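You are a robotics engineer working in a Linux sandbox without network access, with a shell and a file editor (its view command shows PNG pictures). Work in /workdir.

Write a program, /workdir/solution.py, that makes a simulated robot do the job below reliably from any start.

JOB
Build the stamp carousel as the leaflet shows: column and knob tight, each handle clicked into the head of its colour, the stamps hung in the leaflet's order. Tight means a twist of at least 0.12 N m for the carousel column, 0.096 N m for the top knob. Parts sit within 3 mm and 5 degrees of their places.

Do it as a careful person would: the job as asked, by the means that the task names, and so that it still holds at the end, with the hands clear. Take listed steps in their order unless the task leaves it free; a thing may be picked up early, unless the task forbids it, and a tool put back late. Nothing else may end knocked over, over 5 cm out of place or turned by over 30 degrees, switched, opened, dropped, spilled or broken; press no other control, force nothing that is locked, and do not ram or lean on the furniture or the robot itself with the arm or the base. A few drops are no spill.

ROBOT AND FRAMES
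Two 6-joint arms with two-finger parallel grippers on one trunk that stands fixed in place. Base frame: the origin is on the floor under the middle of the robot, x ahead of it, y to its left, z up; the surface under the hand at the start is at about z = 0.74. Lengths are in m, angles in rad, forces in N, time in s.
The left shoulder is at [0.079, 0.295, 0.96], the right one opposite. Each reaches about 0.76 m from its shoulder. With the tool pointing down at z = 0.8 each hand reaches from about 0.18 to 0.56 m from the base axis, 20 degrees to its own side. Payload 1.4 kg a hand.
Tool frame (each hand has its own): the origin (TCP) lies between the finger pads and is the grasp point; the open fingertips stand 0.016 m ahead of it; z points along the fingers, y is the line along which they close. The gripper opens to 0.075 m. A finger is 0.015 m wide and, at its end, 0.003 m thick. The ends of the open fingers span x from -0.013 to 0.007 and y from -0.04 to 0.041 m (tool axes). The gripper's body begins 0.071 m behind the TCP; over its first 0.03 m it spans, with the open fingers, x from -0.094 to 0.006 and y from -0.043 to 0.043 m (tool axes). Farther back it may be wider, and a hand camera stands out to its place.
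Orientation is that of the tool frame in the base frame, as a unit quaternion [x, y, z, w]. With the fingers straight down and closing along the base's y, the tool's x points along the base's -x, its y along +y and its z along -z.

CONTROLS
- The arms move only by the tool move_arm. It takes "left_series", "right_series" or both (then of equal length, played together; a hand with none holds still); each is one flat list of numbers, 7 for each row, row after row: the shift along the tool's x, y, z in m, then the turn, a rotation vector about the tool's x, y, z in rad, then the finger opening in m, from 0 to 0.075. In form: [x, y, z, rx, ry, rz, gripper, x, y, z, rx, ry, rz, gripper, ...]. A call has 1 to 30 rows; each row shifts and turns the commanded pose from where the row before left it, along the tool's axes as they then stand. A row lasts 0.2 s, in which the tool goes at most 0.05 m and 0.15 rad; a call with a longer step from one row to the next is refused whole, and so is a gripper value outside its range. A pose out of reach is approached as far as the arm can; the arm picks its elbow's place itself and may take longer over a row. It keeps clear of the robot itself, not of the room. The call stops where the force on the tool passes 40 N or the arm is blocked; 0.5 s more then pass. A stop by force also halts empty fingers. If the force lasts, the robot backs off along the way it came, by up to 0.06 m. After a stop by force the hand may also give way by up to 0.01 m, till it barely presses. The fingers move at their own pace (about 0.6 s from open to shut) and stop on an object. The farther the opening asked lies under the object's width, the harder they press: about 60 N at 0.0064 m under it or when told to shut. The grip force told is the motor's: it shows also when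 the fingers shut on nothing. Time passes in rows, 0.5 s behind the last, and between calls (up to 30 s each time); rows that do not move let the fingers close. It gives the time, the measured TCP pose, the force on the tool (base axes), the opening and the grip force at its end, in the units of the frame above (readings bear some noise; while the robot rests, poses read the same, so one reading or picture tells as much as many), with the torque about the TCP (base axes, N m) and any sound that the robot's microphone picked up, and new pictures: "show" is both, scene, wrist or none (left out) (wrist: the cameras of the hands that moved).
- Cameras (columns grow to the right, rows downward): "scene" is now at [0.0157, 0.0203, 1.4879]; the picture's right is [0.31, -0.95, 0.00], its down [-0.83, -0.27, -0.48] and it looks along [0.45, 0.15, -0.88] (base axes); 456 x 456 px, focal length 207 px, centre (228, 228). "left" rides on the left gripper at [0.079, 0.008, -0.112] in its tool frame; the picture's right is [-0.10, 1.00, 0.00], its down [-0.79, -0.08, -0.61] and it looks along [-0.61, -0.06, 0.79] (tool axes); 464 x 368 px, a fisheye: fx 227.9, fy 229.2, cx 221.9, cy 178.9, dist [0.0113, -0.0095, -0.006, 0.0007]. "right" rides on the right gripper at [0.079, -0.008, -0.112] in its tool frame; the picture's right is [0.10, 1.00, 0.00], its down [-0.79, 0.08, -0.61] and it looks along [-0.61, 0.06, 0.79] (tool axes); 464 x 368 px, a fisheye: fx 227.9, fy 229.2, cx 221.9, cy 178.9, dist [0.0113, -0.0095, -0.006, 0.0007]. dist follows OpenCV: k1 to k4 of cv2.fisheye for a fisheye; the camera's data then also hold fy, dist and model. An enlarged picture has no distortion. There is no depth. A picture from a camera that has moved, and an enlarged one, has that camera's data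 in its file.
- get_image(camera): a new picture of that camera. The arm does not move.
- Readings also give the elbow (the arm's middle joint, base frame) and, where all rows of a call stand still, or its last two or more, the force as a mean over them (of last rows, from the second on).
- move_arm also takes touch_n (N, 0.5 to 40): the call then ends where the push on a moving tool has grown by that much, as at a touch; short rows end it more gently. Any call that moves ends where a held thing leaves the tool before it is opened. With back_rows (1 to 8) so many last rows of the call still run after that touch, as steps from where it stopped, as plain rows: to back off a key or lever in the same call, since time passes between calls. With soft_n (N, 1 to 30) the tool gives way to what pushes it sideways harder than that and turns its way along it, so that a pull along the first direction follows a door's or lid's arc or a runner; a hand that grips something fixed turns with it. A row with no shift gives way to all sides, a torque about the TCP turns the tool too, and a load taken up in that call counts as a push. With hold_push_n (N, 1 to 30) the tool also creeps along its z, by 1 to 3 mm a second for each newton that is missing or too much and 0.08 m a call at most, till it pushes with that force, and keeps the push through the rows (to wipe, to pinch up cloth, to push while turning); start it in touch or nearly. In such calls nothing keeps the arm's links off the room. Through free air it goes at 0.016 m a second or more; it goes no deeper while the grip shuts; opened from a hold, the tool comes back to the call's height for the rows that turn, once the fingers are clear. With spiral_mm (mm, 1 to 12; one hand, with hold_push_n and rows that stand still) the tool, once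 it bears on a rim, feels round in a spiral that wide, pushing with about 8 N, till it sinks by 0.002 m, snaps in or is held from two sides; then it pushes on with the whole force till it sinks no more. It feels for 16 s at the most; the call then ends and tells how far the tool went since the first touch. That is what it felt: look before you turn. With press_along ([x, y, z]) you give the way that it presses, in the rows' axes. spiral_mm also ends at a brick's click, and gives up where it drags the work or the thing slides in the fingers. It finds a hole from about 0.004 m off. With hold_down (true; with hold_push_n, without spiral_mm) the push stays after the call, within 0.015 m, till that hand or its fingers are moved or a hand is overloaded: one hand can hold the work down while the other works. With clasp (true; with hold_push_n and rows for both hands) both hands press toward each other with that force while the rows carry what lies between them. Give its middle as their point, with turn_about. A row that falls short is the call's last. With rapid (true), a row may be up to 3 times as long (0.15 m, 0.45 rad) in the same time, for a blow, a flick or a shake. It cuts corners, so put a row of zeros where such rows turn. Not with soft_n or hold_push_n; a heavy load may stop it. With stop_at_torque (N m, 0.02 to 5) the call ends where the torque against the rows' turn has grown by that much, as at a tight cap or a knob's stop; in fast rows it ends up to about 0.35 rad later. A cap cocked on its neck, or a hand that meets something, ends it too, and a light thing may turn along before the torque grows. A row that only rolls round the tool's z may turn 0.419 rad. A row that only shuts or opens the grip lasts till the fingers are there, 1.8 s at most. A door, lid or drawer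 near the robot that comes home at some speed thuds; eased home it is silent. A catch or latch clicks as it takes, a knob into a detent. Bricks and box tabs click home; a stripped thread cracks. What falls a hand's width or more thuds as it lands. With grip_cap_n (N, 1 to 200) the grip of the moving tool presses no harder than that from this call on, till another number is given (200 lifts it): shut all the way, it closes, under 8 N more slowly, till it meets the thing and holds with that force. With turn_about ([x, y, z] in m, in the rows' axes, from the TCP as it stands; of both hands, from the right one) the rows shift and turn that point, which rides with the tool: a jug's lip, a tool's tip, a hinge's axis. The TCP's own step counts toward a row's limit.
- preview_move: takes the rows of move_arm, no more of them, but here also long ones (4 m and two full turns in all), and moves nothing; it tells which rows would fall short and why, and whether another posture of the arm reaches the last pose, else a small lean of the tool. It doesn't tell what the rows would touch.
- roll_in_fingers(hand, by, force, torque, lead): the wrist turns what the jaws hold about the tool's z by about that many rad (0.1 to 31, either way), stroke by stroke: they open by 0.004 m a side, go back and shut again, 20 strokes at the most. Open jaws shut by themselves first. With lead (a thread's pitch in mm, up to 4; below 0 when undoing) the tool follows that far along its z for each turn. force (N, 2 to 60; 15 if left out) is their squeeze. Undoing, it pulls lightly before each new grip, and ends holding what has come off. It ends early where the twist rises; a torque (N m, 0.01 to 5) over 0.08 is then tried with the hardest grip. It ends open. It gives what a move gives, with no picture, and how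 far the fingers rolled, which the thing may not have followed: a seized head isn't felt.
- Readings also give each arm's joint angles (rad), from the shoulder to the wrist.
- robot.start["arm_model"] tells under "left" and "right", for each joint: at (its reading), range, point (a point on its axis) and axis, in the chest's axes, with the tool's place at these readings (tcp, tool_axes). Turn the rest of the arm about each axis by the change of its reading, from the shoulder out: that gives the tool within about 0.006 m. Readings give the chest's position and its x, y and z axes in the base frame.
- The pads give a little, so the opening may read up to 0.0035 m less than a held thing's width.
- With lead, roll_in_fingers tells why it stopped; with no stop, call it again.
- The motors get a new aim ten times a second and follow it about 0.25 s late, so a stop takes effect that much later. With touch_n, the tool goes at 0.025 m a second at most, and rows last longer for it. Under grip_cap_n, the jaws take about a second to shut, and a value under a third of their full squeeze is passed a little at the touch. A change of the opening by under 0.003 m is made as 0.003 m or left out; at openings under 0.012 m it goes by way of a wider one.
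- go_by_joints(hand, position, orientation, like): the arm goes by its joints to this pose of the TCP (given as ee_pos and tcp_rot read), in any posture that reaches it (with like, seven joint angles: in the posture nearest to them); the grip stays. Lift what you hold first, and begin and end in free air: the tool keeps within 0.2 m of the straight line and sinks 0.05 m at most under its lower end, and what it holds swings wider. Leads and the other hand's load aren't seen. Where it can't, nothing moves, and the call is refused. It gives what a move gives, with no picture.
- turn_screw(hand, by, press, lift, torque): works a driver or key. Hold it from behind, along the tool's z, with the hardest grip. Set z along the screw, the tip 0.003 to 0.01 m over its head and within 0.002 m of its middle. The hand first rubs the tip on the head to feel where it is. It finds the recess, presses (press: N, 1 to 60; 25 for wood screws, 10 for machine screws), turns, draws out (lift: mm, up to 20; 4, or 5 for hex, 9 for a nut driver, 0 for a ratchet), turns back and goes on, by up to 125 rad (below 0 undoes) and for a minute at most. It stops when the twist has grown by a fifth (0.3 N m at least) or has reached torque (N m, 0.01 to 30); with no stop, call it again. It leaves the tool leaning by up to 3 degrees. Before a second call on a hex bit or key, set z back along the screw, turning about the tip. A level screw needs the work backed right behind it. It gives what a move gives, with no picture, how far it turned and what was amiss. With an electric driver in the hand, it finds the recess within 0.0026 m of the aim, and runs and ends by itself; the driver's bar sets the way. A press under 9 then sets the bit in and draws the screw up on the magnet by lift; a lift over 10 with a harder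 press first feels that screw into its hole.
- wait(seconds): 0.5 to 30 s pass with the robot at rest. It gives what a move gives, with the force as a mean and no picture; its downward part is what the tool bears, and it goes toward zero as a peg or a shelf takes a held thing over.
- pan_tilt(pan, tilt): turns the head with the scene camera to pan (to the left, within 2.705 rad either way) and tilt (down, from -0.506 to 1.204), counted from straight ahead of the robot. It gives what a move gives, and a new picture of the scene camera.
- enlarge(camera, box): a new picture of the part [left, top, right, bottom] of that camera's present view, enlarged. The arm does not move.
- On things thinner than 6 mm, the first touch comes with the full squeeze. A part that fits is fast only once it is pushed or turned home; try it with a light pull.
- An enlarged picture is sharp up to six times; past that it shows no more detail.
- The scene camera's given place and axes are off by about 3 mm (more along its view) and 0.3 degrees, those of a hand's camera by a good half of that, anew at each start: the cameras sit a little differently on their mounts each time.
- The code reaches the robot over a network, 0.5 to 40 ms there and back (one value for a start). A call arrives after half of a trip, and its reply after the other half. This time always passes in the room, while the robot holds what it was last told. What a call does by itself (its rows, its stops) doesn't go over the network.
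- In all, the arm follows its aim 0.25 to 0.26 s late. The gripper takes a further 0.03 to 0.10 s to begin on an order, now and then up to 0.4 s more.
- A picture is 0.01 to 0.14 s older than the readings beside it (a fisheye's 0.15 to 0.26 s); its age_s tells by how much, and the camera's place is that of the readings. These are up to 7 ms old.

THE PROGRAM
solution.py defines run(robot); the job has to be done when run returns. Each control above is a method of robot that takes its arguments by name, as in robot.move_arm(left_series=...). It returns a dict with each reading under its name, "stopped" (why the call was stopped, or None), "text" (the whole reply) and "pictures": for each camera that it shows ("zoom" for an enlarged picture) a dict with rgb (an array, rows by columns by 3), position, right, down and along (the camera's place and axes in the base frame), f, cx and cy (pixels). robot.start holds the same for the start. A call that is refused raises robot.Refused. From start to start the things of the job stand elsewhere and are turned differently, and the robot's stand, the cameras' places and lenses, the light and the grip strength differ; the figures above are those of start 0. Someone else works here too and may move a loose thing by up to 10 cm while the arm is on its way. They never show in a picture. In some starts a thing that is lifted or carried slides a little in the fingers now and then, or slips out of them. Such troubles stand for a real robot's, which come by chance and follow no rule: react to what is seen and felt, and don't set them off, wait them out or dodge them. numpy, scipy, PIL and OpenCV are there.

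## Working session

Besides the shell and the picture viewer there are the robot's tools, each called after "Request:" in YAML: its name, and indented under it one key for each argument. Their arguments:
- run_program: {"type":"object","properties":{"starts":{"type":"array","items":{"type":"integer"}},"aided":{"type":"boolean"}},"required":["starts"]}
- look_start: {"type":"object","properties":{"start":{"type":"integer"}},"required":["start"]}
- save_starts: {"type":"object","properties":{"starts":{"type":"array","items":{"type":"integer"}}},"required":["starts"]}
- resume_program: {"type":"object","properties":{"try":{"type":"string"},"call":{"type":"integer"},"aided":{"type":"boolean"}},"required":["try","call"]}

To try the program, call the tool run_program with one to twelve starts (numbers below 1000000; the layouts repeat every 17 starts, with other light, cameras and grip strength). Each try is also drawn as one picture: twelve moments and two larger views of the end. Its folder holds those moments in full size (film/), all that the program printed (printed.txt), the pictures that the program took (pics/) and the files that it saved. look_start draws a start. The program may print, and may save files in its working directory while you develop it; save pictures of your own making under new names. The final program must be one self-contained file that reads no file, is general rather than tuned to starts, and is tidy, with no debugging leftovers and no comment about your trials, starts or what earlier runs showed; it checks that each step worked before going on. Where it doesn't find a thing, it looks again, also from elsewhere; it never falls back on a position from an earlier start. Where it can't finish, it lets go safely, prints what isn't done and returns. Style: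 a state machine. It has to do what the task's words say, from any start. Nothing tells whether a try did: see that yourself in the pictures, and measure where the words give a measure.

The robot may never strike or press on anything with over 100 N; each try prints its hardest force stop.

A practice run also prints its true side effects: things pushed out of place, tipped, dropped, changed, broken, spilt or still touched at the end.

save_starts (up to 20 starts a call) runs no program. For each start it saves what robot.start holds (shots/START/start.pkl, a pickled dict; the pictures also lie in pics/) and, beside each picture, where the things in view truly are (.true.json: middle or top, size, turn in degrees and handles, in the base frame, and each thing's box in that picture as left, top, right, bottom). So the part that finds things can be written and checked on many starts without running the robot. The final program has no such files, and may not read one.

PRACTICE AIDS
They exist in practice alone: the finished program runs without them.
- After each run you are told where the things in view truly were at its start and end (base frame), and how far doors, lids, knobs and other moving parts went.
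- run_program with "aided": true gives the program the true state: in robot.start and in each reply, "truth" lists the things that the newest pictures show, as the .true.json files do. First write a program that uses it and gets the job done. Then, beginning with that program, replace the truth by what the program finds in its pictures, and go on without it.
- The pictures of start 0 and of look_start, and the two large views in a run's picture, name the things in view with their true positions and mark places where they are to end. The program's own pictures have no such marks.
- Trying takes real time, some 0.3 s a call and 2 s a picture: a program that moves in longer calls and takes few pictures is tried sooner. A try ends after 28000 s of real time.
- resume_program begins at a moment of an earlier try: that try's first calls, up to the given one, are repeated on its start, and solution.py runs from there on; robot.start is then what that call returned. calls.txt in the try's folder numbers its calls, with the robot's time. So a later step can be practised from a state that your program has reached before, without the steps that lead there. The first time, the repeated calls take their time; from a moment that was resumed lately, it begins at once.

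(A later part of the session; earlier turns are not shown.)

```bash
cd /workdir/dev; cat src/10_geometry.py src/15_shapes.py
```

```text
from collections import Counter
from contextlib import contextmanager, suppress
from enum import Enum
from functools import cache, cached_property

import cv2
import numpy as np
from scipy.spatial.transform import Rotation as Rot

TABLE = 0.74
UP = np.array([0.0, 0.0, 1.0])


# ---------------------------------------------------------------- geometry

def norm(v):
    return np.linalg.norm(v, axis=-1)


def unit(v):
    v = np.asarray(v, float)
    return v / np.maximum(norm(v), 1e-12)[..., None]


def flat(v):
    return np.asarray(v, float) * [1, 1, 0]


def bearing(angle):
    return np.stack([np.cos(angle), np.sin(angle), 0 * np.asarray(angle, float)], -1)


def rot(v):
    return Rot.from_rotvec(v).as_matrix()


def rotvec(R):
    return Rot.from_matrix(R).as_rotvec()


def pose(R=np.eye(3), p=(0, 0, 0)):
    R, p = np.asarray(R), np.asarray(p)
    T = np.zeros(np.broadcast_shapes(R.shape[:-2], p.shape[:-1]) + (4, 4))
    T[..., :3, :3], T[..., :3, 3], T[..., 3, 3] = R, p, 1
    return T


def inv(T):
    R = np.swapaxes(T[..., :3, :3], -1, -2)
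    return pose(R, -(R @ T[..., :3, 3:])[..., 0])


def carry(T, P):
    return np.asarray(P) @ T[:3, :3].T + T[:3, 3]


def shifted(T, by):
    return pose(p=by) @ T


def moved(T, twist, about):
    """T after a shift (twist[:3]) and a turn (twist[3:]) about a point."""
    R = rot(twist[3:])
    return pose(R, about + twist[:3] - R @ about) @ T


def turned(T, turn, about):
    return moved(T, np.r_[0, 0, 0, turn], about)


def swing(a, b):
    """The least turn that takes direction a to direction b."""
    axis = np.cross(a, b)
    return unit(axis) * np.arctan2(norm(axis), a @ b)


def best_first(entries):
    return sorted([entry for entry in entries if entry[0] > -np.inf], key=lambda entry: -entry[0])


def beside(P, a, b):
    """How far points are from the stretch between a and b, seen from above."""
    P, way = flat(P - a), flat(b - a)
    return norm(P - np.clip(P @ way / max(way @ way, 1e-9), 0, 1)[..., None] * way)


def slant(T):
    return np.arccos(np.clip(T[2, 2], -1, 1))


def slide(A, B, about=(0, 0, 0), step=0.01):
    """Poses from A to B, with a point (in their own frame) on a straight line."""
    turn = rotvec(B[:3, :3] @ A[:3, :3].T)
    p, q = carry(A, about), carry(B, about)
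    count = int(max(norm(q - p) / step, norm(turn) / (8 * step))) + 1
    return np.array([moved(A, np.r_[q - p, turn] * t, p) for t in np.arange(1, count + 1) / count])


# ---------------------------------------------------------------- kinematics

SHOULDER = {'left': np.array([0.06, 0.3, 0.96]), 'right': np.array([0.06, -0.3, 0.96])}
UPPER, FORE, FORE_BEND = 0.264, np.hypot(0.245, 0.06), np.arctan2(0.06, 0.245)
WRIST, HAND = 0.074, np.array([0.044, 0.0, 0.1663])
LOWEST = np.array([-2.5, -1.536, 0.42, -1.536, -1.536, -2.059])
HIGHEST = np.array([2.5, 2.059, 3.054, 1.536, 1.536, 2.059])


def chain(side, a):
    """Tool pose, and a point and the axis of each joint, for joint angles of shape (..., 6)."""
    a = np.asarray(a, float)
    out, across = bearing(a[..., 0]), bearing(a[..., 0] + np.pi / 2)
    a2, a3, a4, a5, a6 = (a[..., j, None] for j in range(1, 6))

    def ray(angle):
        return np.sin(angle) * out + np.cos(angle) * UP

    shoulder = SHOULDER[side] + 0.02 * out
    elbow = shoulder + UPPER * ray(a2)
    wrist = elbow + FORE * ray(a2 + a3 - FORE_BEND)
    u, k = ray(a2 + a3 + a4), ray(a2 + a3 + a4 - np.pi / 2)
    centre = wrist + WRIST * u
    z = np.cos(a5) * u + np.sin(a5) * across
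    x = -np.cos(a6) * k - np.sin(a6) * (np.cos(a5) * across - np.sin(a5) * u)
    R = np.stack([x, np.cross(z, x), z], -1)
    points = np.stack([SHOULDER[side] + 0 * out, shoulder, elbow, wrist, centre, centre], -2)
    return pose(R, centre + R @ HAND), points, np.stack([UP + 0 * out, across, across, across, k, -z], -2)


def jacobian(side, a, point=None):
    T, points, axes = chain(side, a)
    return np.vstack([np.cross(axes, (T[:3, 3] if point is None else point) - points).T, axes.T])


def inverse_chain(side, T):
    """Elbow-up joint angles for tool poses of shape (..., 4, 4); NaN where out of reach."""
    x, z = T[..., :3, 0], T[..., :3, 2]
    d = T[..., :3, 3] - T[..., :3, :3] @ HAND - SHOULDER[side]
    a1 = np.arctan2(d[..., 1], d[..., 0])
    out, across = bearing(a1), bearing(a1 + np.pi / 2)
    a5 = np.arcsin(np.clip((z * across).sum(-1), -1, 1))
    pitch = np.arctan2((z * out).sum(-1), z[..., 2]) % (2 * np.pi)
    s, c = np.sin(pitch), np.cos(pitch)
    r, h = (d * out).sum(-1) - 0.02 - WRIST * s, d[..., 2] - WRIST * c
    cosine = (r * r + h * h - UPPER ** 2 - FORE ** 2) / (2 * UPPER * FORE)
    bend = np.arccos(np.where(np.abs(cosine) <= 1, cosine, np.nan))
    a2 = np.arctan2(r, h) - np.arctan2(FORE * np.sin(bend), UPPER + FORE * cosine)
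    xo, xa, xu = (x * out).sum(-1), (x * across).sum(-1), x[..., 2]
    a6 = np.arctan2(np.sin(a5) * (s * xo + c * xu) - np.cos(a5) * xa, c * xo - s * xu)
    return np.stack([a1, a2, bend + FORE_BEND, pitch - a2 - bend - FORE_BEND, a5, a6], -1)


def gravity_load(side, a):
    """Rough torque of the arm's own weight at each joint."""
    T, p, axes = chain(side, a)
    centres = np.array([(p[1] + p[2]) / 2, (p[2] + p[3]) / 2, (p[3] + p[4]) / 2, p[4], carry(T, [-0.04, 0, -0.08])])
    beyond = np.array([1.3, 1.0, 0.45, 0.35, 0.7]) * 9.81 * (np.arange(1, 6) >= np.arange(6)[:, None])
    return (np.cross(beyond @ centres - beyond.sum(1)[:, None] * p, -UP) * axes).sum(1)


def read_joints(side, reply):
    """Motor angles, sharpened by the finer readings of the tool and the elbow."""
    s, q = (1 if side == 'right' else -1), reply[side + '_joint angles']
    q = np.array([s * q[0], q[1], q[3], q[4], s * (np.pi / 2 - q[5]), -s * q[6]])
    T, points, axes = chain(side, q)
    J, elbow = jacobian(side, q), np.zeros((3, 6))
    elbow[:, :2] = np.cross(axes[:2], points[2] - points[:2]).T
    turn = rotvec(Rot.from_quat(reply[side + '_tcp_rot']).as_matrix() @ T[:3, :3].T)
    A = np.vstack([7 * J[:3], J[3:], 7 * elbow, np.eye(6)])
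    b = np.r_[7 * (reply[side + '_ee_pos'] - T[:3, 3]), turn, 7 * (reply[side + '_elbow'] - points[2]), np.zeros(6)]
    return q + np.linalg.lstsq(A, b, rcond=None)[0]


def camera_mount(side):
    s = 1 if side == 'left' else -1
    right, along = unit([-0.0975 * s, 0.9952, 0]), np.array([-0.6094, -0.0597 * s, 0.7906])
    along = unit(along - right * (right @ along))
    return pose(np.column_stack([right, np.cross(along, right), along]), [0.079, 0.0077 * s, -0.1127])


def tool_axes(heading, lean=0.0):
    """Tool pointing down, its camera on the side away from the heading, its tip leaning to the heading."""
    heading, lean = np.broadcast_arrays(np.asarray(heading, float), np.asarray(lean, float))
    y = bearing(heading + np.pi / 2)
    z = np.sin(lean)[..., None] * bearing(heading) - np.cos(lean)[..., None] * UP
    return np.stack([np.cross(y, z), y, z], -1)


# Slices through a finger: z, x of its front and back edge, y of its inner and outer face.
FINGER = np.array([(16, 4, -6, 0, 2.5), (5, 5, -12, 0, 4.5), (-10, 5, -21, 0, 8), (-33, 6, -49, 1, 19),
                   (-50, 6, -84, 2, 27), (-62, 6, -97, 2, 29)]) / 1000


def hand_blocks(opening):
    """The hand as convex blocks of corner points, in the tool frame."""
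    blocks = [np.array([(x, y, z) for x in (0.006, -0.097) for y in (-0.055, 0.055) for z in (-0.06, -0.085)])]
    for s in (1, -1):
        rings = [[(x, s * (opening / 2 + y), z) for x in (x0, x1) for y in (y0, y1)] for z, x0, x1, y0, y1 in FINGER]
        blocks += [np.array(a + b) for a, b in zip(rings, rings[1:])]
    return blocks


# ---------------------------------------------------------------- shapes of the parts

def strokes(lines, step):
    """Points and tangents along straight lines given by their ends."""
    P, D = [np.zeros((0, 3))], [np.zeros((0, 3))]
    for a, b in np.asarray(lines, float):
        count = int(np.clip(norm(b - a) / step, 0, 40))
        P.append(a + (b - a) * ((np.arange(count) + 0.5) / max(count, 1))[:, None])
        D.append(np.tile(unit(b - a), (count, 1)))
    return np.vstack(P), np.vstack(D)


class Round:
    """A solid of revolution about z. Its outline runs from bottom to top; all sizes are given in mm.

    rims are the mouths of holes (facing up or down) and steps, bulb is the height of its thickest place, tilts are the ways it can rest."""

    CELL, ROOM = 0.0005, 0.04

    def __init__(self, outline, rims=(), bulb=0, tilts=(0,)):
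        self.outline = np.array(outline, float) / 1000
        self.rims = np.array(rims, float).reshape(-1, 3) / [1000, 1000, 1]
        self.bulb, self.tilts = bulb / 1000 * UP, np.radians(tilts)
        self.length, self.radius = self.outline[-1, 1], self.outline[:, 0].max()
        self.middle, self.size = UP * self.length / 2, np.hypot(self.radius, self.length / 2)
        self.ends = np.array([0 * UP, self.length * UP])
        step = np.diff(self.outline, axis=0)
        self.sides, self.normals = norm(step), unit(np.c_[step[:, 1], -step[:, 0]])
        self.levels = self.outline[:, 1] + np.arange(len(self.outline)) * 1e-9
        cells = np.stack(np.meshgrid(np.arange(0, self.radius + self.ROOM, self.CELL),
                                     np.arange(-self.ROOM, self.length + self.ROOM, self.CELL), indexing='ij'), -1)
        off = cells[:, :, None] - self.outline[:-1]
        off -= step * np.clip((off * step).sum(-1) / self.sides ** 2, 0, 1)[..., None]
        self.field = norm(off).min(-1) * np.where(cells[..., 0] < self.radius_at(cells[..., 1]), -1, 1)

    def radius_at(self, z):
        return np.interp(z, self.levels, self.outline[:, 0], left=-1, right=-1)

    def distance(self, P):
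        cell = np.stack([np.hypot(P[..., 0], P[..., 1]), P[..., 2] + self.ROOM], -1) / self.CELL
        kept = np.clip(cell, 0, np.array(self.field.shape) - 1)
        index = kept.round().astype(int)
        return self.field[index[..., 0], index[..., 1]] + norm(cell - kept) * self.CELL * 0.8

    def resting(self, tilt, yaw, floor=TABLE):
        """Its pose at rest with the bulb over the origin; yaw is the way that its bottom end points."""
        T = pose(rot(UP * yaw) @ rot([0, -tilt, 0]))
        return shifted(T, UP * (floor - self.lowest(T)) - flat(carry(T, self.bulb)))

    def lowest(self, T):
        r, z = self.outline.T
        return T[2, 3] + np.min(z * T[2, 2] - r * np.hypot(T[2, 0], T[2, 1]))

    def blocks(self):
        """Convex blocks of corner points that make up the solid."""
        ring = bearing(np.linspace(0, 2 * np.pi, 32, endpoint=False))
        rings = [r * ring + z * UP for r, z in self.outline[1:-1]]
        return [np.vstack(pair) for pair in zip(rings, rings[1:])]

    @cached_property
    def skin(self):
        step = 0.012
        P = strokes([(r0 * bearing(0) + z0 * UP, r1 * bearing(0) + z1 * UP)
                     for (r0, z0), (r1, z1) in zip(self.outline, self.outline[1:])], step)[0][:, ::2]
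        return np.vstack([r * bearing(np.linspace(0, 2 * np.pi, int(4 + 3 * r / step) * 2, endpoint=False)) + z * UP
                          for r, z in np.vstack([P, self.outline[1:-1]])])

    def hides(self, P, eye, margin=0.0):
        """Whether the solid lies between the eye and each point (own frame)."""
        way = unit(eye - P)
        nearest = ((self.middle - P) * way).sum(1)
        lo, hi = np.maximum(nearest - self.size, 0.0008), np.minimum(nearest + self.size, norm(eye - P))
        tried = (hi > lo) & (norm(P + nearest[:, None] * way - self.middle) < self.size + margin)
        t = lo[tried, None] + (hi - lo)[tried, None] * np.linspace(0, 1, 64) ** 1.5
        Q = P[tried, None] + t[..., None] * way[tried, None]
        tried[tried] = (np.hypot(Q[..., 0], Q[..., 1]) < self.radius_at(Q[..., 2]) + margin).any(1)
        return tried

    def edges(self, eye, step):
        """Points and tangents of the edges seen from the eye (own frame); the solid lies to their right."""
        P, D = [], []
        er, ea = np.hypot(eye[0], eye[1]), np.arctan2(eye[1], eye[0])

        def circle(r):
            return ea + np.linspace(0, 2 * np.pi, int(np.clip(2 * np.pi * r / step, 12, 140)), endpoint=False)

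        def add(r, z, a, out, upright=False):
            P.append(np.c_[r * np.cos(a), r * np.sin(a), z + 0 * a])
            along = out[0] * UP - out[1] * bearing(a) if upright else bearing(a + np.pi / 2)
            D.append(along * np.sign((np.cross(along, out[0] * bearing(a) + out[1] * UP) * (eye - P[-1])).sum(1))[:, None])

        for i, (r, z) in enumerate(self.outline[1:-1], 1):
            n0, n1 = self.normals[i - 1], self.normals[i]
            a = circle(r)
            w0, w1 = ((n[0] * (er * np.cos(a - ea) - r) + n[1] * (eye[2] - z)) * side / norm(eye)
                      for n, side in zip((n0, n1), self.sides[i - 1:]))
            if n0[0] * n1[1] - n0[1] * n1[0] > 0:
                add(r, z, a[(w0 * w1 < 0) | (np.minimum(w0, w1) > step) & (n0 @ n1 < 0.35)], n0 + n1)
        for i, n in enumerate(self.normals):
            (r0, z0), (r1, z1) = self.outline[i:i + 2]
            c = (r0 - n[1] * (eye[2] - z0) / n[0]) / max(er, 1e-9) if n[0] > 0.05 else 2
            count = int(self.sides[i] / step * np.hypot(er, 1e-9) / norm(eye))
            if abs(c) < 1 and count:
                t = (np.arange(count) + 0.5) / count
                for side in (1, -1):
                    add(r0 + t * (r1 - r0), z0 + t * (z1 - z0), ea + side * np.arccos(c) + 0 * t, n, True)
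        for r, z, facing in self.rims:
            if not facing or (eye[2] - z) * facing > 0.15 * er:
                add(r, z, circle(r), (-1, 0) if facing else (0, 1))
        P, D = np.vstack(P), np.vstack(D)
        seen = ~self.hides(P, eye, -0.0001)
        return P[seen], D[seen]


class Wheel(Round):
    """The disc with its hub and its six slots, the first of them along x."""

    SLOT = np.array([(79.5, -9.5, 0), (76, -6.2, 0), (52, -6.2, 0), (52, 6.2, 0), (76, 6.2, 0), (79.5, 9.5, 0)]) / 1000
    THICK = 0.004

    def edges(self, eye, step):
        P, D = super().edges(eye, step)
        keep = (np.hypot(P[:, 0], P[:, 1]) < 0.07) | (np.cos(6 * np.arctan2(P[:, 1], P[:, 0])) < 0.7)
        lines = []
        for k in range(6):
            corners = self.SLOT @ rot(UP * k * np.pi / 3).T
            for a, b in zip(corners, corners[1:]):
                faces = np.cross(b - a, UP) @ (eye - a) > 0
                lines.append(np.array([a, b]) + UP * self.THICK * (faces != (eye[2] > 0)))
        Q, E = strokes(lines, step)
        seen = ~self.hides(Q + UP * 0.005, eye)
        return np.vstack([P[keep], Q[seen]]), np.vstack([D[keep], E[seen]])


class Slab:
    """A box centred over its origin, with ellipses (x, y and half axes) marked on its top; sizes in mm."""

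    def __init__(self, size, marks):
        self.half, self.marks = np.array(size) / 2000, np.array(marks) / 1000
        self.middle, self.size = self.half * UP, norm(self.half)
        self.bulb, self.ends = self.middle, np.array([-self.half, self.half])

    def distance(self, P):
        out = np.abs(P - self.middle) - self.half
        return norm(np.maximum(out, 0)) + np.minimum(out.max(-1), 0)

    def blocks(self):
        return [self.middle + self.half * [(x, y, z) for x in (1, -1) for y in (1, -1) for z in (1, -1)]]

    def hides(self, P, eye, margin=0.0):
        t = (self.middle + np.array([self.half, -self.half])[:, None] - P) / (unit(eye - P) + 1e-12)
        return np.minimum(t.max(0).min(1), norm(eye - P)) > np.maximum(t.min(0).max(1), 0.0008)

    def edges(self, eye, step):
        lines, seen = [], eye - self.middle
        for along in range(3):
            i, j = (along + 1) % 3, (along + 2) % 3
            for si, sj in ((1, 1), (1, -1), (-1, 1), (-1, -1)):
                wi = (si * seen[i] - self.half[i]) / norm(seen) * 2 * self.half[j]
                wj = (sj * seen[j] - self.half[j]) / norm(seen) * 2 * self.half[i]
                if wi * wj < 0 or min(wi, wj) > step:
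                    corner = np.zeros((2, 3))
                    corner[:, i], corner[:, j], corner[:, along] = si, sj, (1, -1)
                    lines.append(self.middle + self.half * corner)
        P, D = strokes(lines, step)
        for x, y, a, b in self.marks if seen[2] > 0 else ():
            t = np.linspace(0, 2 * np.pi, int(np.clip(6 * a / step, 8, 40)), endpoint=False)
            P = np.vstack([P, bearing(t) * [a, b, 0] + [x, y, 2 * self.half[2]]])
            D = np.vstack([D, unit(bearing(t + np.pi / 2) * [a, b, 0])])
        return P, D


HEAD = Round([(0, 0), (14, 0), (14, 1.5), (15, 1.5), (15, 23.7), (0, 23.7)], [(4.5, 23.7, 1)], 12, (0, 180, 90))
HANDLE = Round([(0, 0), (2.6, 0), (3.8, 1.4), (3.8, 10), (8.7, 10), (8.7, 13.8), (4.9, 13.8), (4.9, 40), (10.7, 40),
                (13, 46), (13, 57.5), (8.2, 62), (0, 64.8)], (), 51.5, (83.1,))
STAMP = Round([(0, 0), (14, 0), (14, 1.5), (15, 1.5), (15, 23.7), (8.7, 23.7), (8.7, 27.5), (4.9, 27.5), (4.9, 53.7), (10.7, 53.7),
               (13, 59.7), (13, 71.2), (8.2, 75.7), (0, 78.5)], (), 65.2, (0, 91.5))
COLUMN = Round([(0, 0), (15, 0), (15, 14), (9, 20), (9, 95), (5, 95), (5, 129.3), (4.4, 130), (2.7, 130), (2.7, 141),
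                (1.9, 142), (0, 142)], [(4.5, 0, -1), (15, 14, 0), (9, 20, 0), (9, 95, 0)], 60, (0, 94.2))
KNOB = Round([(0, 0), (9.6, 0), (9.6, 14), (14, 14), (14.7, 15.2), (14.7, 26.3), (12.7, 28), (0, 28)], (), 18, (0, 180, 90))
COLLAR = Round([(0, 0), (11.9, 0), (11.9, 11), (0, 11)], [(5.5, 11, 1), (5.5, 0, -1)], 5.5, (0, 90))
FOOT = Round([(0, 0), (55.5, 0), (55.5, 11.7), (54.8, 12.7), (53, 13.3), (14, 22), (3.9, 22), (3.9, 32), (3, 34), (0, 34)])
WHEEL = Wheel([(0, 0), (80, 0), (80, 4), (14, 4), (14, 24), (0, 24)], [(5.5, 24, 1)])
CAROUSEL = Round([(0, 0), (56, 0), (56, 67), (75, 67), (81, 117), (73, 147), (15, 158), (0, 158)])
BLOCK = Slab((110, 180, 16), [(x, y, 4.5, 4.5) for x in (31, -31) for y in (65, 0, -65)])
LEAFLET = Slab((300, 422, 2), [(68, 164, 22, 36), (-106, -119.5, 34, 34)])
LEAFLET_LEAN = 0.534

# The heights on a head at which a handle is clear of it, meets it and is home.
PEG_CLEAR, PEG_MEETS, PEG_HOME = 0.031, 0.0237, 0.0137
```

```bash
cd /workdir/dev; cat src/30_arm.py
```

```text
# ---------------------------------------------------------------- one arm

class Setback(Exception):
    """A step did not go as meant; the job looks round and takes it up again."""


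STIFFNESS = np.array([80, 80, 80, 12, 10, 10])


class Calibration:
    """How the true arm differs from its readings, learnt from sightings by the hand camera.

    A joint has an offset, sags under the arm's weight, gives under its motor's pull (the aim less the reading),
    and has play."""

    BASE, MOUNT, OFFSET, SAG, GIVE, PLAY = (slice(6 * k, 6 * k + 6) for k in range(6))
    USUAL = np.r_[np.zeros(18), 0, 0, 0, 3, 2, 0, -250, -90, -40, -150, -180, -150, 1.5, 0, 0, 1.5, 1.2, 1] / 1000
    SPREAD = np.r_[20, 20, 20, 25, 25, 25, 1.5, 1.5, 1.5, 3, 3, 3, 30, 40, 40, 60, 60, 60,
                   0.1, 1.5, 2, 5, 5, 3, 70, 40, 30, 60, 60, 60, 0.5, 0.1, 0.1, 1.5, 1.5, 1.5] / 1000

    def __init__(self, side):
        self.side, self.sightings = side, []
        self.use(self.USUAL.copy())

    def use(self, x):
        self.x = x
        self.base = moved(np.eye(4), x[self.BASE], SHOULDER[self.side])
        self.mount = camera_mount(self.side) @ moved(np.eye(4), x[self.MOUNT], np.zeros(3))

    def causes(self, q, pull):
        load = gravity_load(self.side, q)
        return np.array([np.ones(6), load, pull, np.tanh((load / STIFFNESS - pull) / [0.0015, 1, 1, 0.005, 0.005, 0.005])])

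    def error(self, causes):
        return (self.x[12:].reshape(4, 6) * causes).sum(0)

    def learn(self, q, pull, camera, info):
        floor = np.diag(np.repeat([0.0004, 0.0015], 3) ** 2)
        info = np.linalg.inv(np.linalg.inv(info + np.eye(6)) + floor)
        self.sightings = self.sightings[:10] + self.sightings[10:][-30:] + [(q, self.causes(q, pull), camera, info)]
        for _ in range(4 if len(self.sightings) < 10 else 1):
            H = np.diag(self.SPREAD ** -2.0)
            b = H @ (self.USUAL - self.x)
            for q, causes, camera, info in self.sightings:
                a = q + self.error(causes)
                own = chain(self.side, a)[0] @ self.mount
                T = self.base @ own
                Jq = np.kron(np.eye(2), self.base[:3, :3]) @ jacobian(self.side, a, own[:3, 3])
                Jb = np.eye(6)
                Jb[:3, 3:] = np.cross(np.eye(3), T[:3, 3] - SHOULDER[self.side]).T
                J = np.hstack([Jb, np.kron(np.eye(2), T[:3, :3]), *(Jq * cause for cause in causes)])
                miss = np.r_[camera[:3, 3] - T[:3, 3], rotvec(camera[:3, :3] @ T[:3, :3].T)]
                W = info / (1 + miss @ info @ miss / 30)
                H, b = H + J.T @ W @ J, b + J.T @ W @ miss
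            self.use(self.x + np.linalg.solve(H, b))


class Arm:
    """Moves one arm in true joint angles (a), making up for its friction and its calibration."""

    LEAST_STEP = np.array([1.0, 7.0, 4.0, 3.0, 3.0, 2.0]) / 1000
    EARLY = np.array([0, 0, 0, 0.4, 0.5, 0.5])
    RESTING = np.array([0.5, 0, 0, 0, 0.3, 0.3])

    # How far a motor's aim must lead its reading, plainly and for each N m of load, and how far that load makes it droop.
    FRICTION, LOAD_FRICTION, DROOP = np.array([(9.5, 7.2, 4.2, 10.1, 11.5, 11.4), (0, 1.9, 1.8, 6, 13, 0), (0, 0.4, 0.5, 1, 6.6, 0)]) / 1000

    def __init__(self, robot, side):
        self.robot, self.side, self.cal = robot, side, Calibration(side)
        self.trim = np.zeros((2, 6))
        self.take_readings(robot.start)
        self.grip, self.weight, self.clicked = min(self.opening, 0.075), 0.0, False
        self.reset_aim()

    def take_readings(self, reply):
        self.q, self.opening, self.reply = read_joints(self.side, reply), reply[self.side + '_opening'], reply

    @property
    def a(self):
        return self.q + self.cal.error(self.cal.causes(self.q, self.aim - self.q))

    @property
    def T(self):
        return self.pose_at(self.a)

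    @property
    def camera(self):
        return self.T @ self.cal.mount

    def pose_at(self, a):
        return self.cal.base @ chain(self.side, a)[0]

    def room_to_move(self, a):
        """How far each joint is from its ends. The straighter the elbow, the farther the wrist may be from where it is read."""
        q = a - self.cal.x[Calibration.OFFSET]
        room = np.minimum(np.minimum(q, a) - LOWEST, HIGHEST - np.maximum(q, a))
        room[..., 3] -= 0.04 / np.maximum(a[..., 2] - FORE_BEND, 0.2)
        return room

    def joints_for(self, T, spare=0.035):
        a = inverse_chain(self.side, inv(self.cal.base) @ T)
        return np.where(np.all(self.room_to_move(a) > spare, -1)[..., None], a, np.nan)

    def send(self, aims, grip, **options):
        """Command the motors through these angles. Long steps are split, and no rounding of a row is left to add up."""
        rows = []
        for aim in aims:
            aim = np.clip(aim, LOWEST - [0, 0, 0.08, 0, 0, 0] + 0.004, HIGHEST - 0.004)
            for count in range(1, 40):
                T = chain(self.side, np.linspace(self.aim, aim, count + 1))[0]
                steps = inv(T[:-1]) @ T[1:]
                if norm(steps[:, :3, 3]).max() < 0.048 and norm(rotvec(steps[:, :3, :3])).max() < 0.145:
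                    break
            for goal in T[1:]:
                step = inv(self.told) @ goal
                rows.append(np.r_[step[:3, 3], rotvec(step[:3, :3]), grip].round(4))
                self.told = self.told @ pose(rot(rows[-1][3:6]), rows[-1][:3])
            self.aim = aim
        self.grip = grip
        for first in range(0, len(rows), 30):
            self.take_readings(self.robot.move_arm(**{self.side + '_series': np.ravel(rows[first:first + 30]).tolist()}, **options))
            self.clicked |= any(word in str(self.reply.get('heard')) for word in ('snap', 'click'))
            reason = self.reply['stopped'] or 'out of reach' in self.reply['text'] and 'a pose is out of reach'
            if reason:
                self.reset_aim()
                raise Setback('the %s arm stopped: %s' % (self.side, reason))

    def reset_aim(self):
        """Set the commanded pose to where the arm is."""
        T = chain(self.side, self.q)[0]
        position, orientation = T[:3, 3].round(4), Rot.from_matrix(T[:3, :3]).as_quat().round(4)
        self.aim, self.told = self.q, pose(Rot.from_quat(orientation).as_matrix(), position)
        with suppress(self.robot.Refused):
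            self.take_readings(self.robot.go_by_joints(hand=self.side, position=position.tolist(), orientation=orientation.tolist()))

    def aim_for(self, a, force, way):
        """The aims that bring the joints to these true angles, each moving its way, while the tool gives a force."""
        torque, load = jacobian(self.side, a)[:3].T @ (force + self.weight * UP), gravity_load(self.side, a)
        pull = torque / STIFFNESS
        lead = way * (self.FRICTION + self.LOAD_FRICTION * np.abs(load - torque)) - self.DROOP * load
        lead += (self.trim * [1 + way, 1 - way]).mean(0)
        return a + pull + lead - self.cal.error(self.cal.causes(a - self.cal.x[Calibration.OFFSET], pull))

    def follow(self, path, grip=None, force=(0, 0, 0), dwell=2, **options):
        """Lead each motor past its friction along true joint angles. Gives what each fell short by, and its last run."""
        aims, way, now, run = [], self.RESTING, self.a, np.zeros(6)
        for a in path:
            step = np.where(np.abs(a - now) > 0.0007, a - now, 0)
            way = np.where(step, np.sign(step), way)
            now, run = now + step, np.where(step * run < 0, 0, run) + step
            aims.append(self.aim_for(now, force, way))
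        aims = list(aims + self.EARLY * np.diff([*path, path[-1]], axis=0))
        aims += [aims[-1]] * dwell + [self.aim_for(now, force, self.RESTING)]
        self.send(aims, self.grip if grip is None else grip, **options)
        return now - self.a, run

    def move(self, path, grip=None, least=0.008, gain=0.1, **options):
        """Follow a path through free air, and learn the friction from what it falls short by."""
        short, run = self.follow(path, grip, **options)
        if np.abs(short).max() > 0.09 or norm(jacobian(self.side, self.a)[:3] @ short) > 0.02:
            self.reset_aim()
            raise Setback('the %s arm did not get to where it was sent' % self.side)
        self.trim = np.clip(self.trim + gain * np.clip(short, -0.008, 0.008) * [run > least, run < -least], -0.01, 0.01)

    def line(self, T, about=(0, 0, 0), step=0.006, partly=False):
        """Joint angles on a straight way to the tool pose T, or on as much of it as is in reach."""
        path = self.joints_for(slide(self.T, T, about, step), 0.0)
        reached = ~np.isnan(path).any(1)
        if not (partly or reached.all()):
            raise Setback('a straight move is out of reach of the %s arm' % self.side)
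        return path[reached] if reached.any() else self.a[None]

    def settle(self, T, about):
        """Bring a point of the tool over its place in T by small steps of as few joints as will do."""
        scale, trim = np.array([1, 1, 0.35, 0.04, 0.04, 0.02]), self.trim
        for within in np.linspace(0.0007, 0.0021, 7):
            now = self.T
            miss = scale * np.r_[carry(T, about) - carry(now, about), rotvec(T[:3, :3] @ now[:3, :3].T)]
            if norm(miss[:3]) < within and norm(miss[3:]) < 1.4 * within:
                break
            a = self.a
            J = scale[:, None] * (np.kron(np.eye(2), self.cal.base[:3, :3]) @
                                  jacobian(self.side, a, carry(chain(self.side, a)[0], about)))
            steps = []
            for used in (np.arange(1, 64)[:, None] >> np.arange(6)) & 1:
                step = np.linalg.lstsq(J * used, miss, rcond=None)[0] * used
                doubt = used * (0.001 + np.maximum(self.LEAST_STEP - np.abs(step), 0))
                steps.append((np.sum((J @ step - miss) ** 2) + np.sum((J * doubt) ** 2), step))
            self.move([a + min(steps, key=lambda entry: entry[0])[1]], least=0.001, gain=0.4)
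        self.trim = trim

    def take_aim(self, tip, goal, within=0.0004):
        """Set the arm so that the shoulder alone would lower a point of the tool to the goal. Gives the angles there.

        Short steps stick, so a joint that is off backs away and takes a run-up."""
        extra = np.zeros(6)
        for left in range(8, -1, -1):
            a = self.a
            point = carry(chain(self.side, a)[0], tip)
            J = self.cal.base[:3, :3] @ jacobian(self.side, a, point)[:3]
            levers = np.cross(unit(J[:, 0]), unit(J[:, 1])) @ J
            used = [0, 1, 3 if abs(levers[3]) > 0.5 * abs(levers[2]) else 2]
            step = np.zeros(6)
            step[used] = np.linalg.solve(J[:, used], goal - carry(self.cal.base, point))
            if np.abs(step).max() > 0.08:
                raise Setback('the %s arm is not where it should be' % self.side)
            levers[:2] = norm(J[:, 0]), 0
            off = np.abs(step * levers) > within * (1 + (left < 4) / 2)
            if not left or not off.any():
                return a + step * (np.arange(6) == 1)
            run_up = 0.004 * off * np.where(J[2] > 0.02, 1, -1)
            self.follow([a + (step + extra) * off + k * run_up for k in (3, 3, 2, 1, 0)], dwell=1)
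            extra += 0.5 * off * np.clip(a + step - self.a, -0.008, 0.008)

    def paced(self, corners, step=0.035, turn=0.12):
        """Joint angles for each row through the corners, easing in and out."""
        corners = np.array([self.a, *corners])
        fine = np.concatenate([corners[:1]] + [np.linspace(a, b, 9)[1:] for a, b in zip(corners, corners[1:])])
        T = chain(self.side, fine)[0]
        steps = inv(T[:-1]) @ T[1:]
        time = np.r_[0, np.cumsum(np.maximum(norm(steps[:, :3, 3]) / step, norm(rotvec(steps[:, :3, :3])) / turn) + 1e-9)]
        t = np.linspace(0, 1, int(time[-1] * 1.2) + 3)[1:]
        t = time[-1] * (t - 0.8 * np.sin(2 * np.pi * t) / (2 * np.pi) * np.abs(1 - 2 * t))
        return np.stack([np.interp(t, time, fine[:, j]) for j in range(6)], 1)

    def picture(self):
        """A picture from the hand. It is older than the readings, so it counts only once these have stood still."""
        for _ in range(5):
            before = self.q
            self.send([self.aim], self.grip, show='wrist')
            if np.abs(self.q - before).max() < 0.003:
                break
        return self.reply['pictures'][self.side]

    def set_grip(self, opening, **options):
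        self.send([self.aim] * 2, opening, **options)
```

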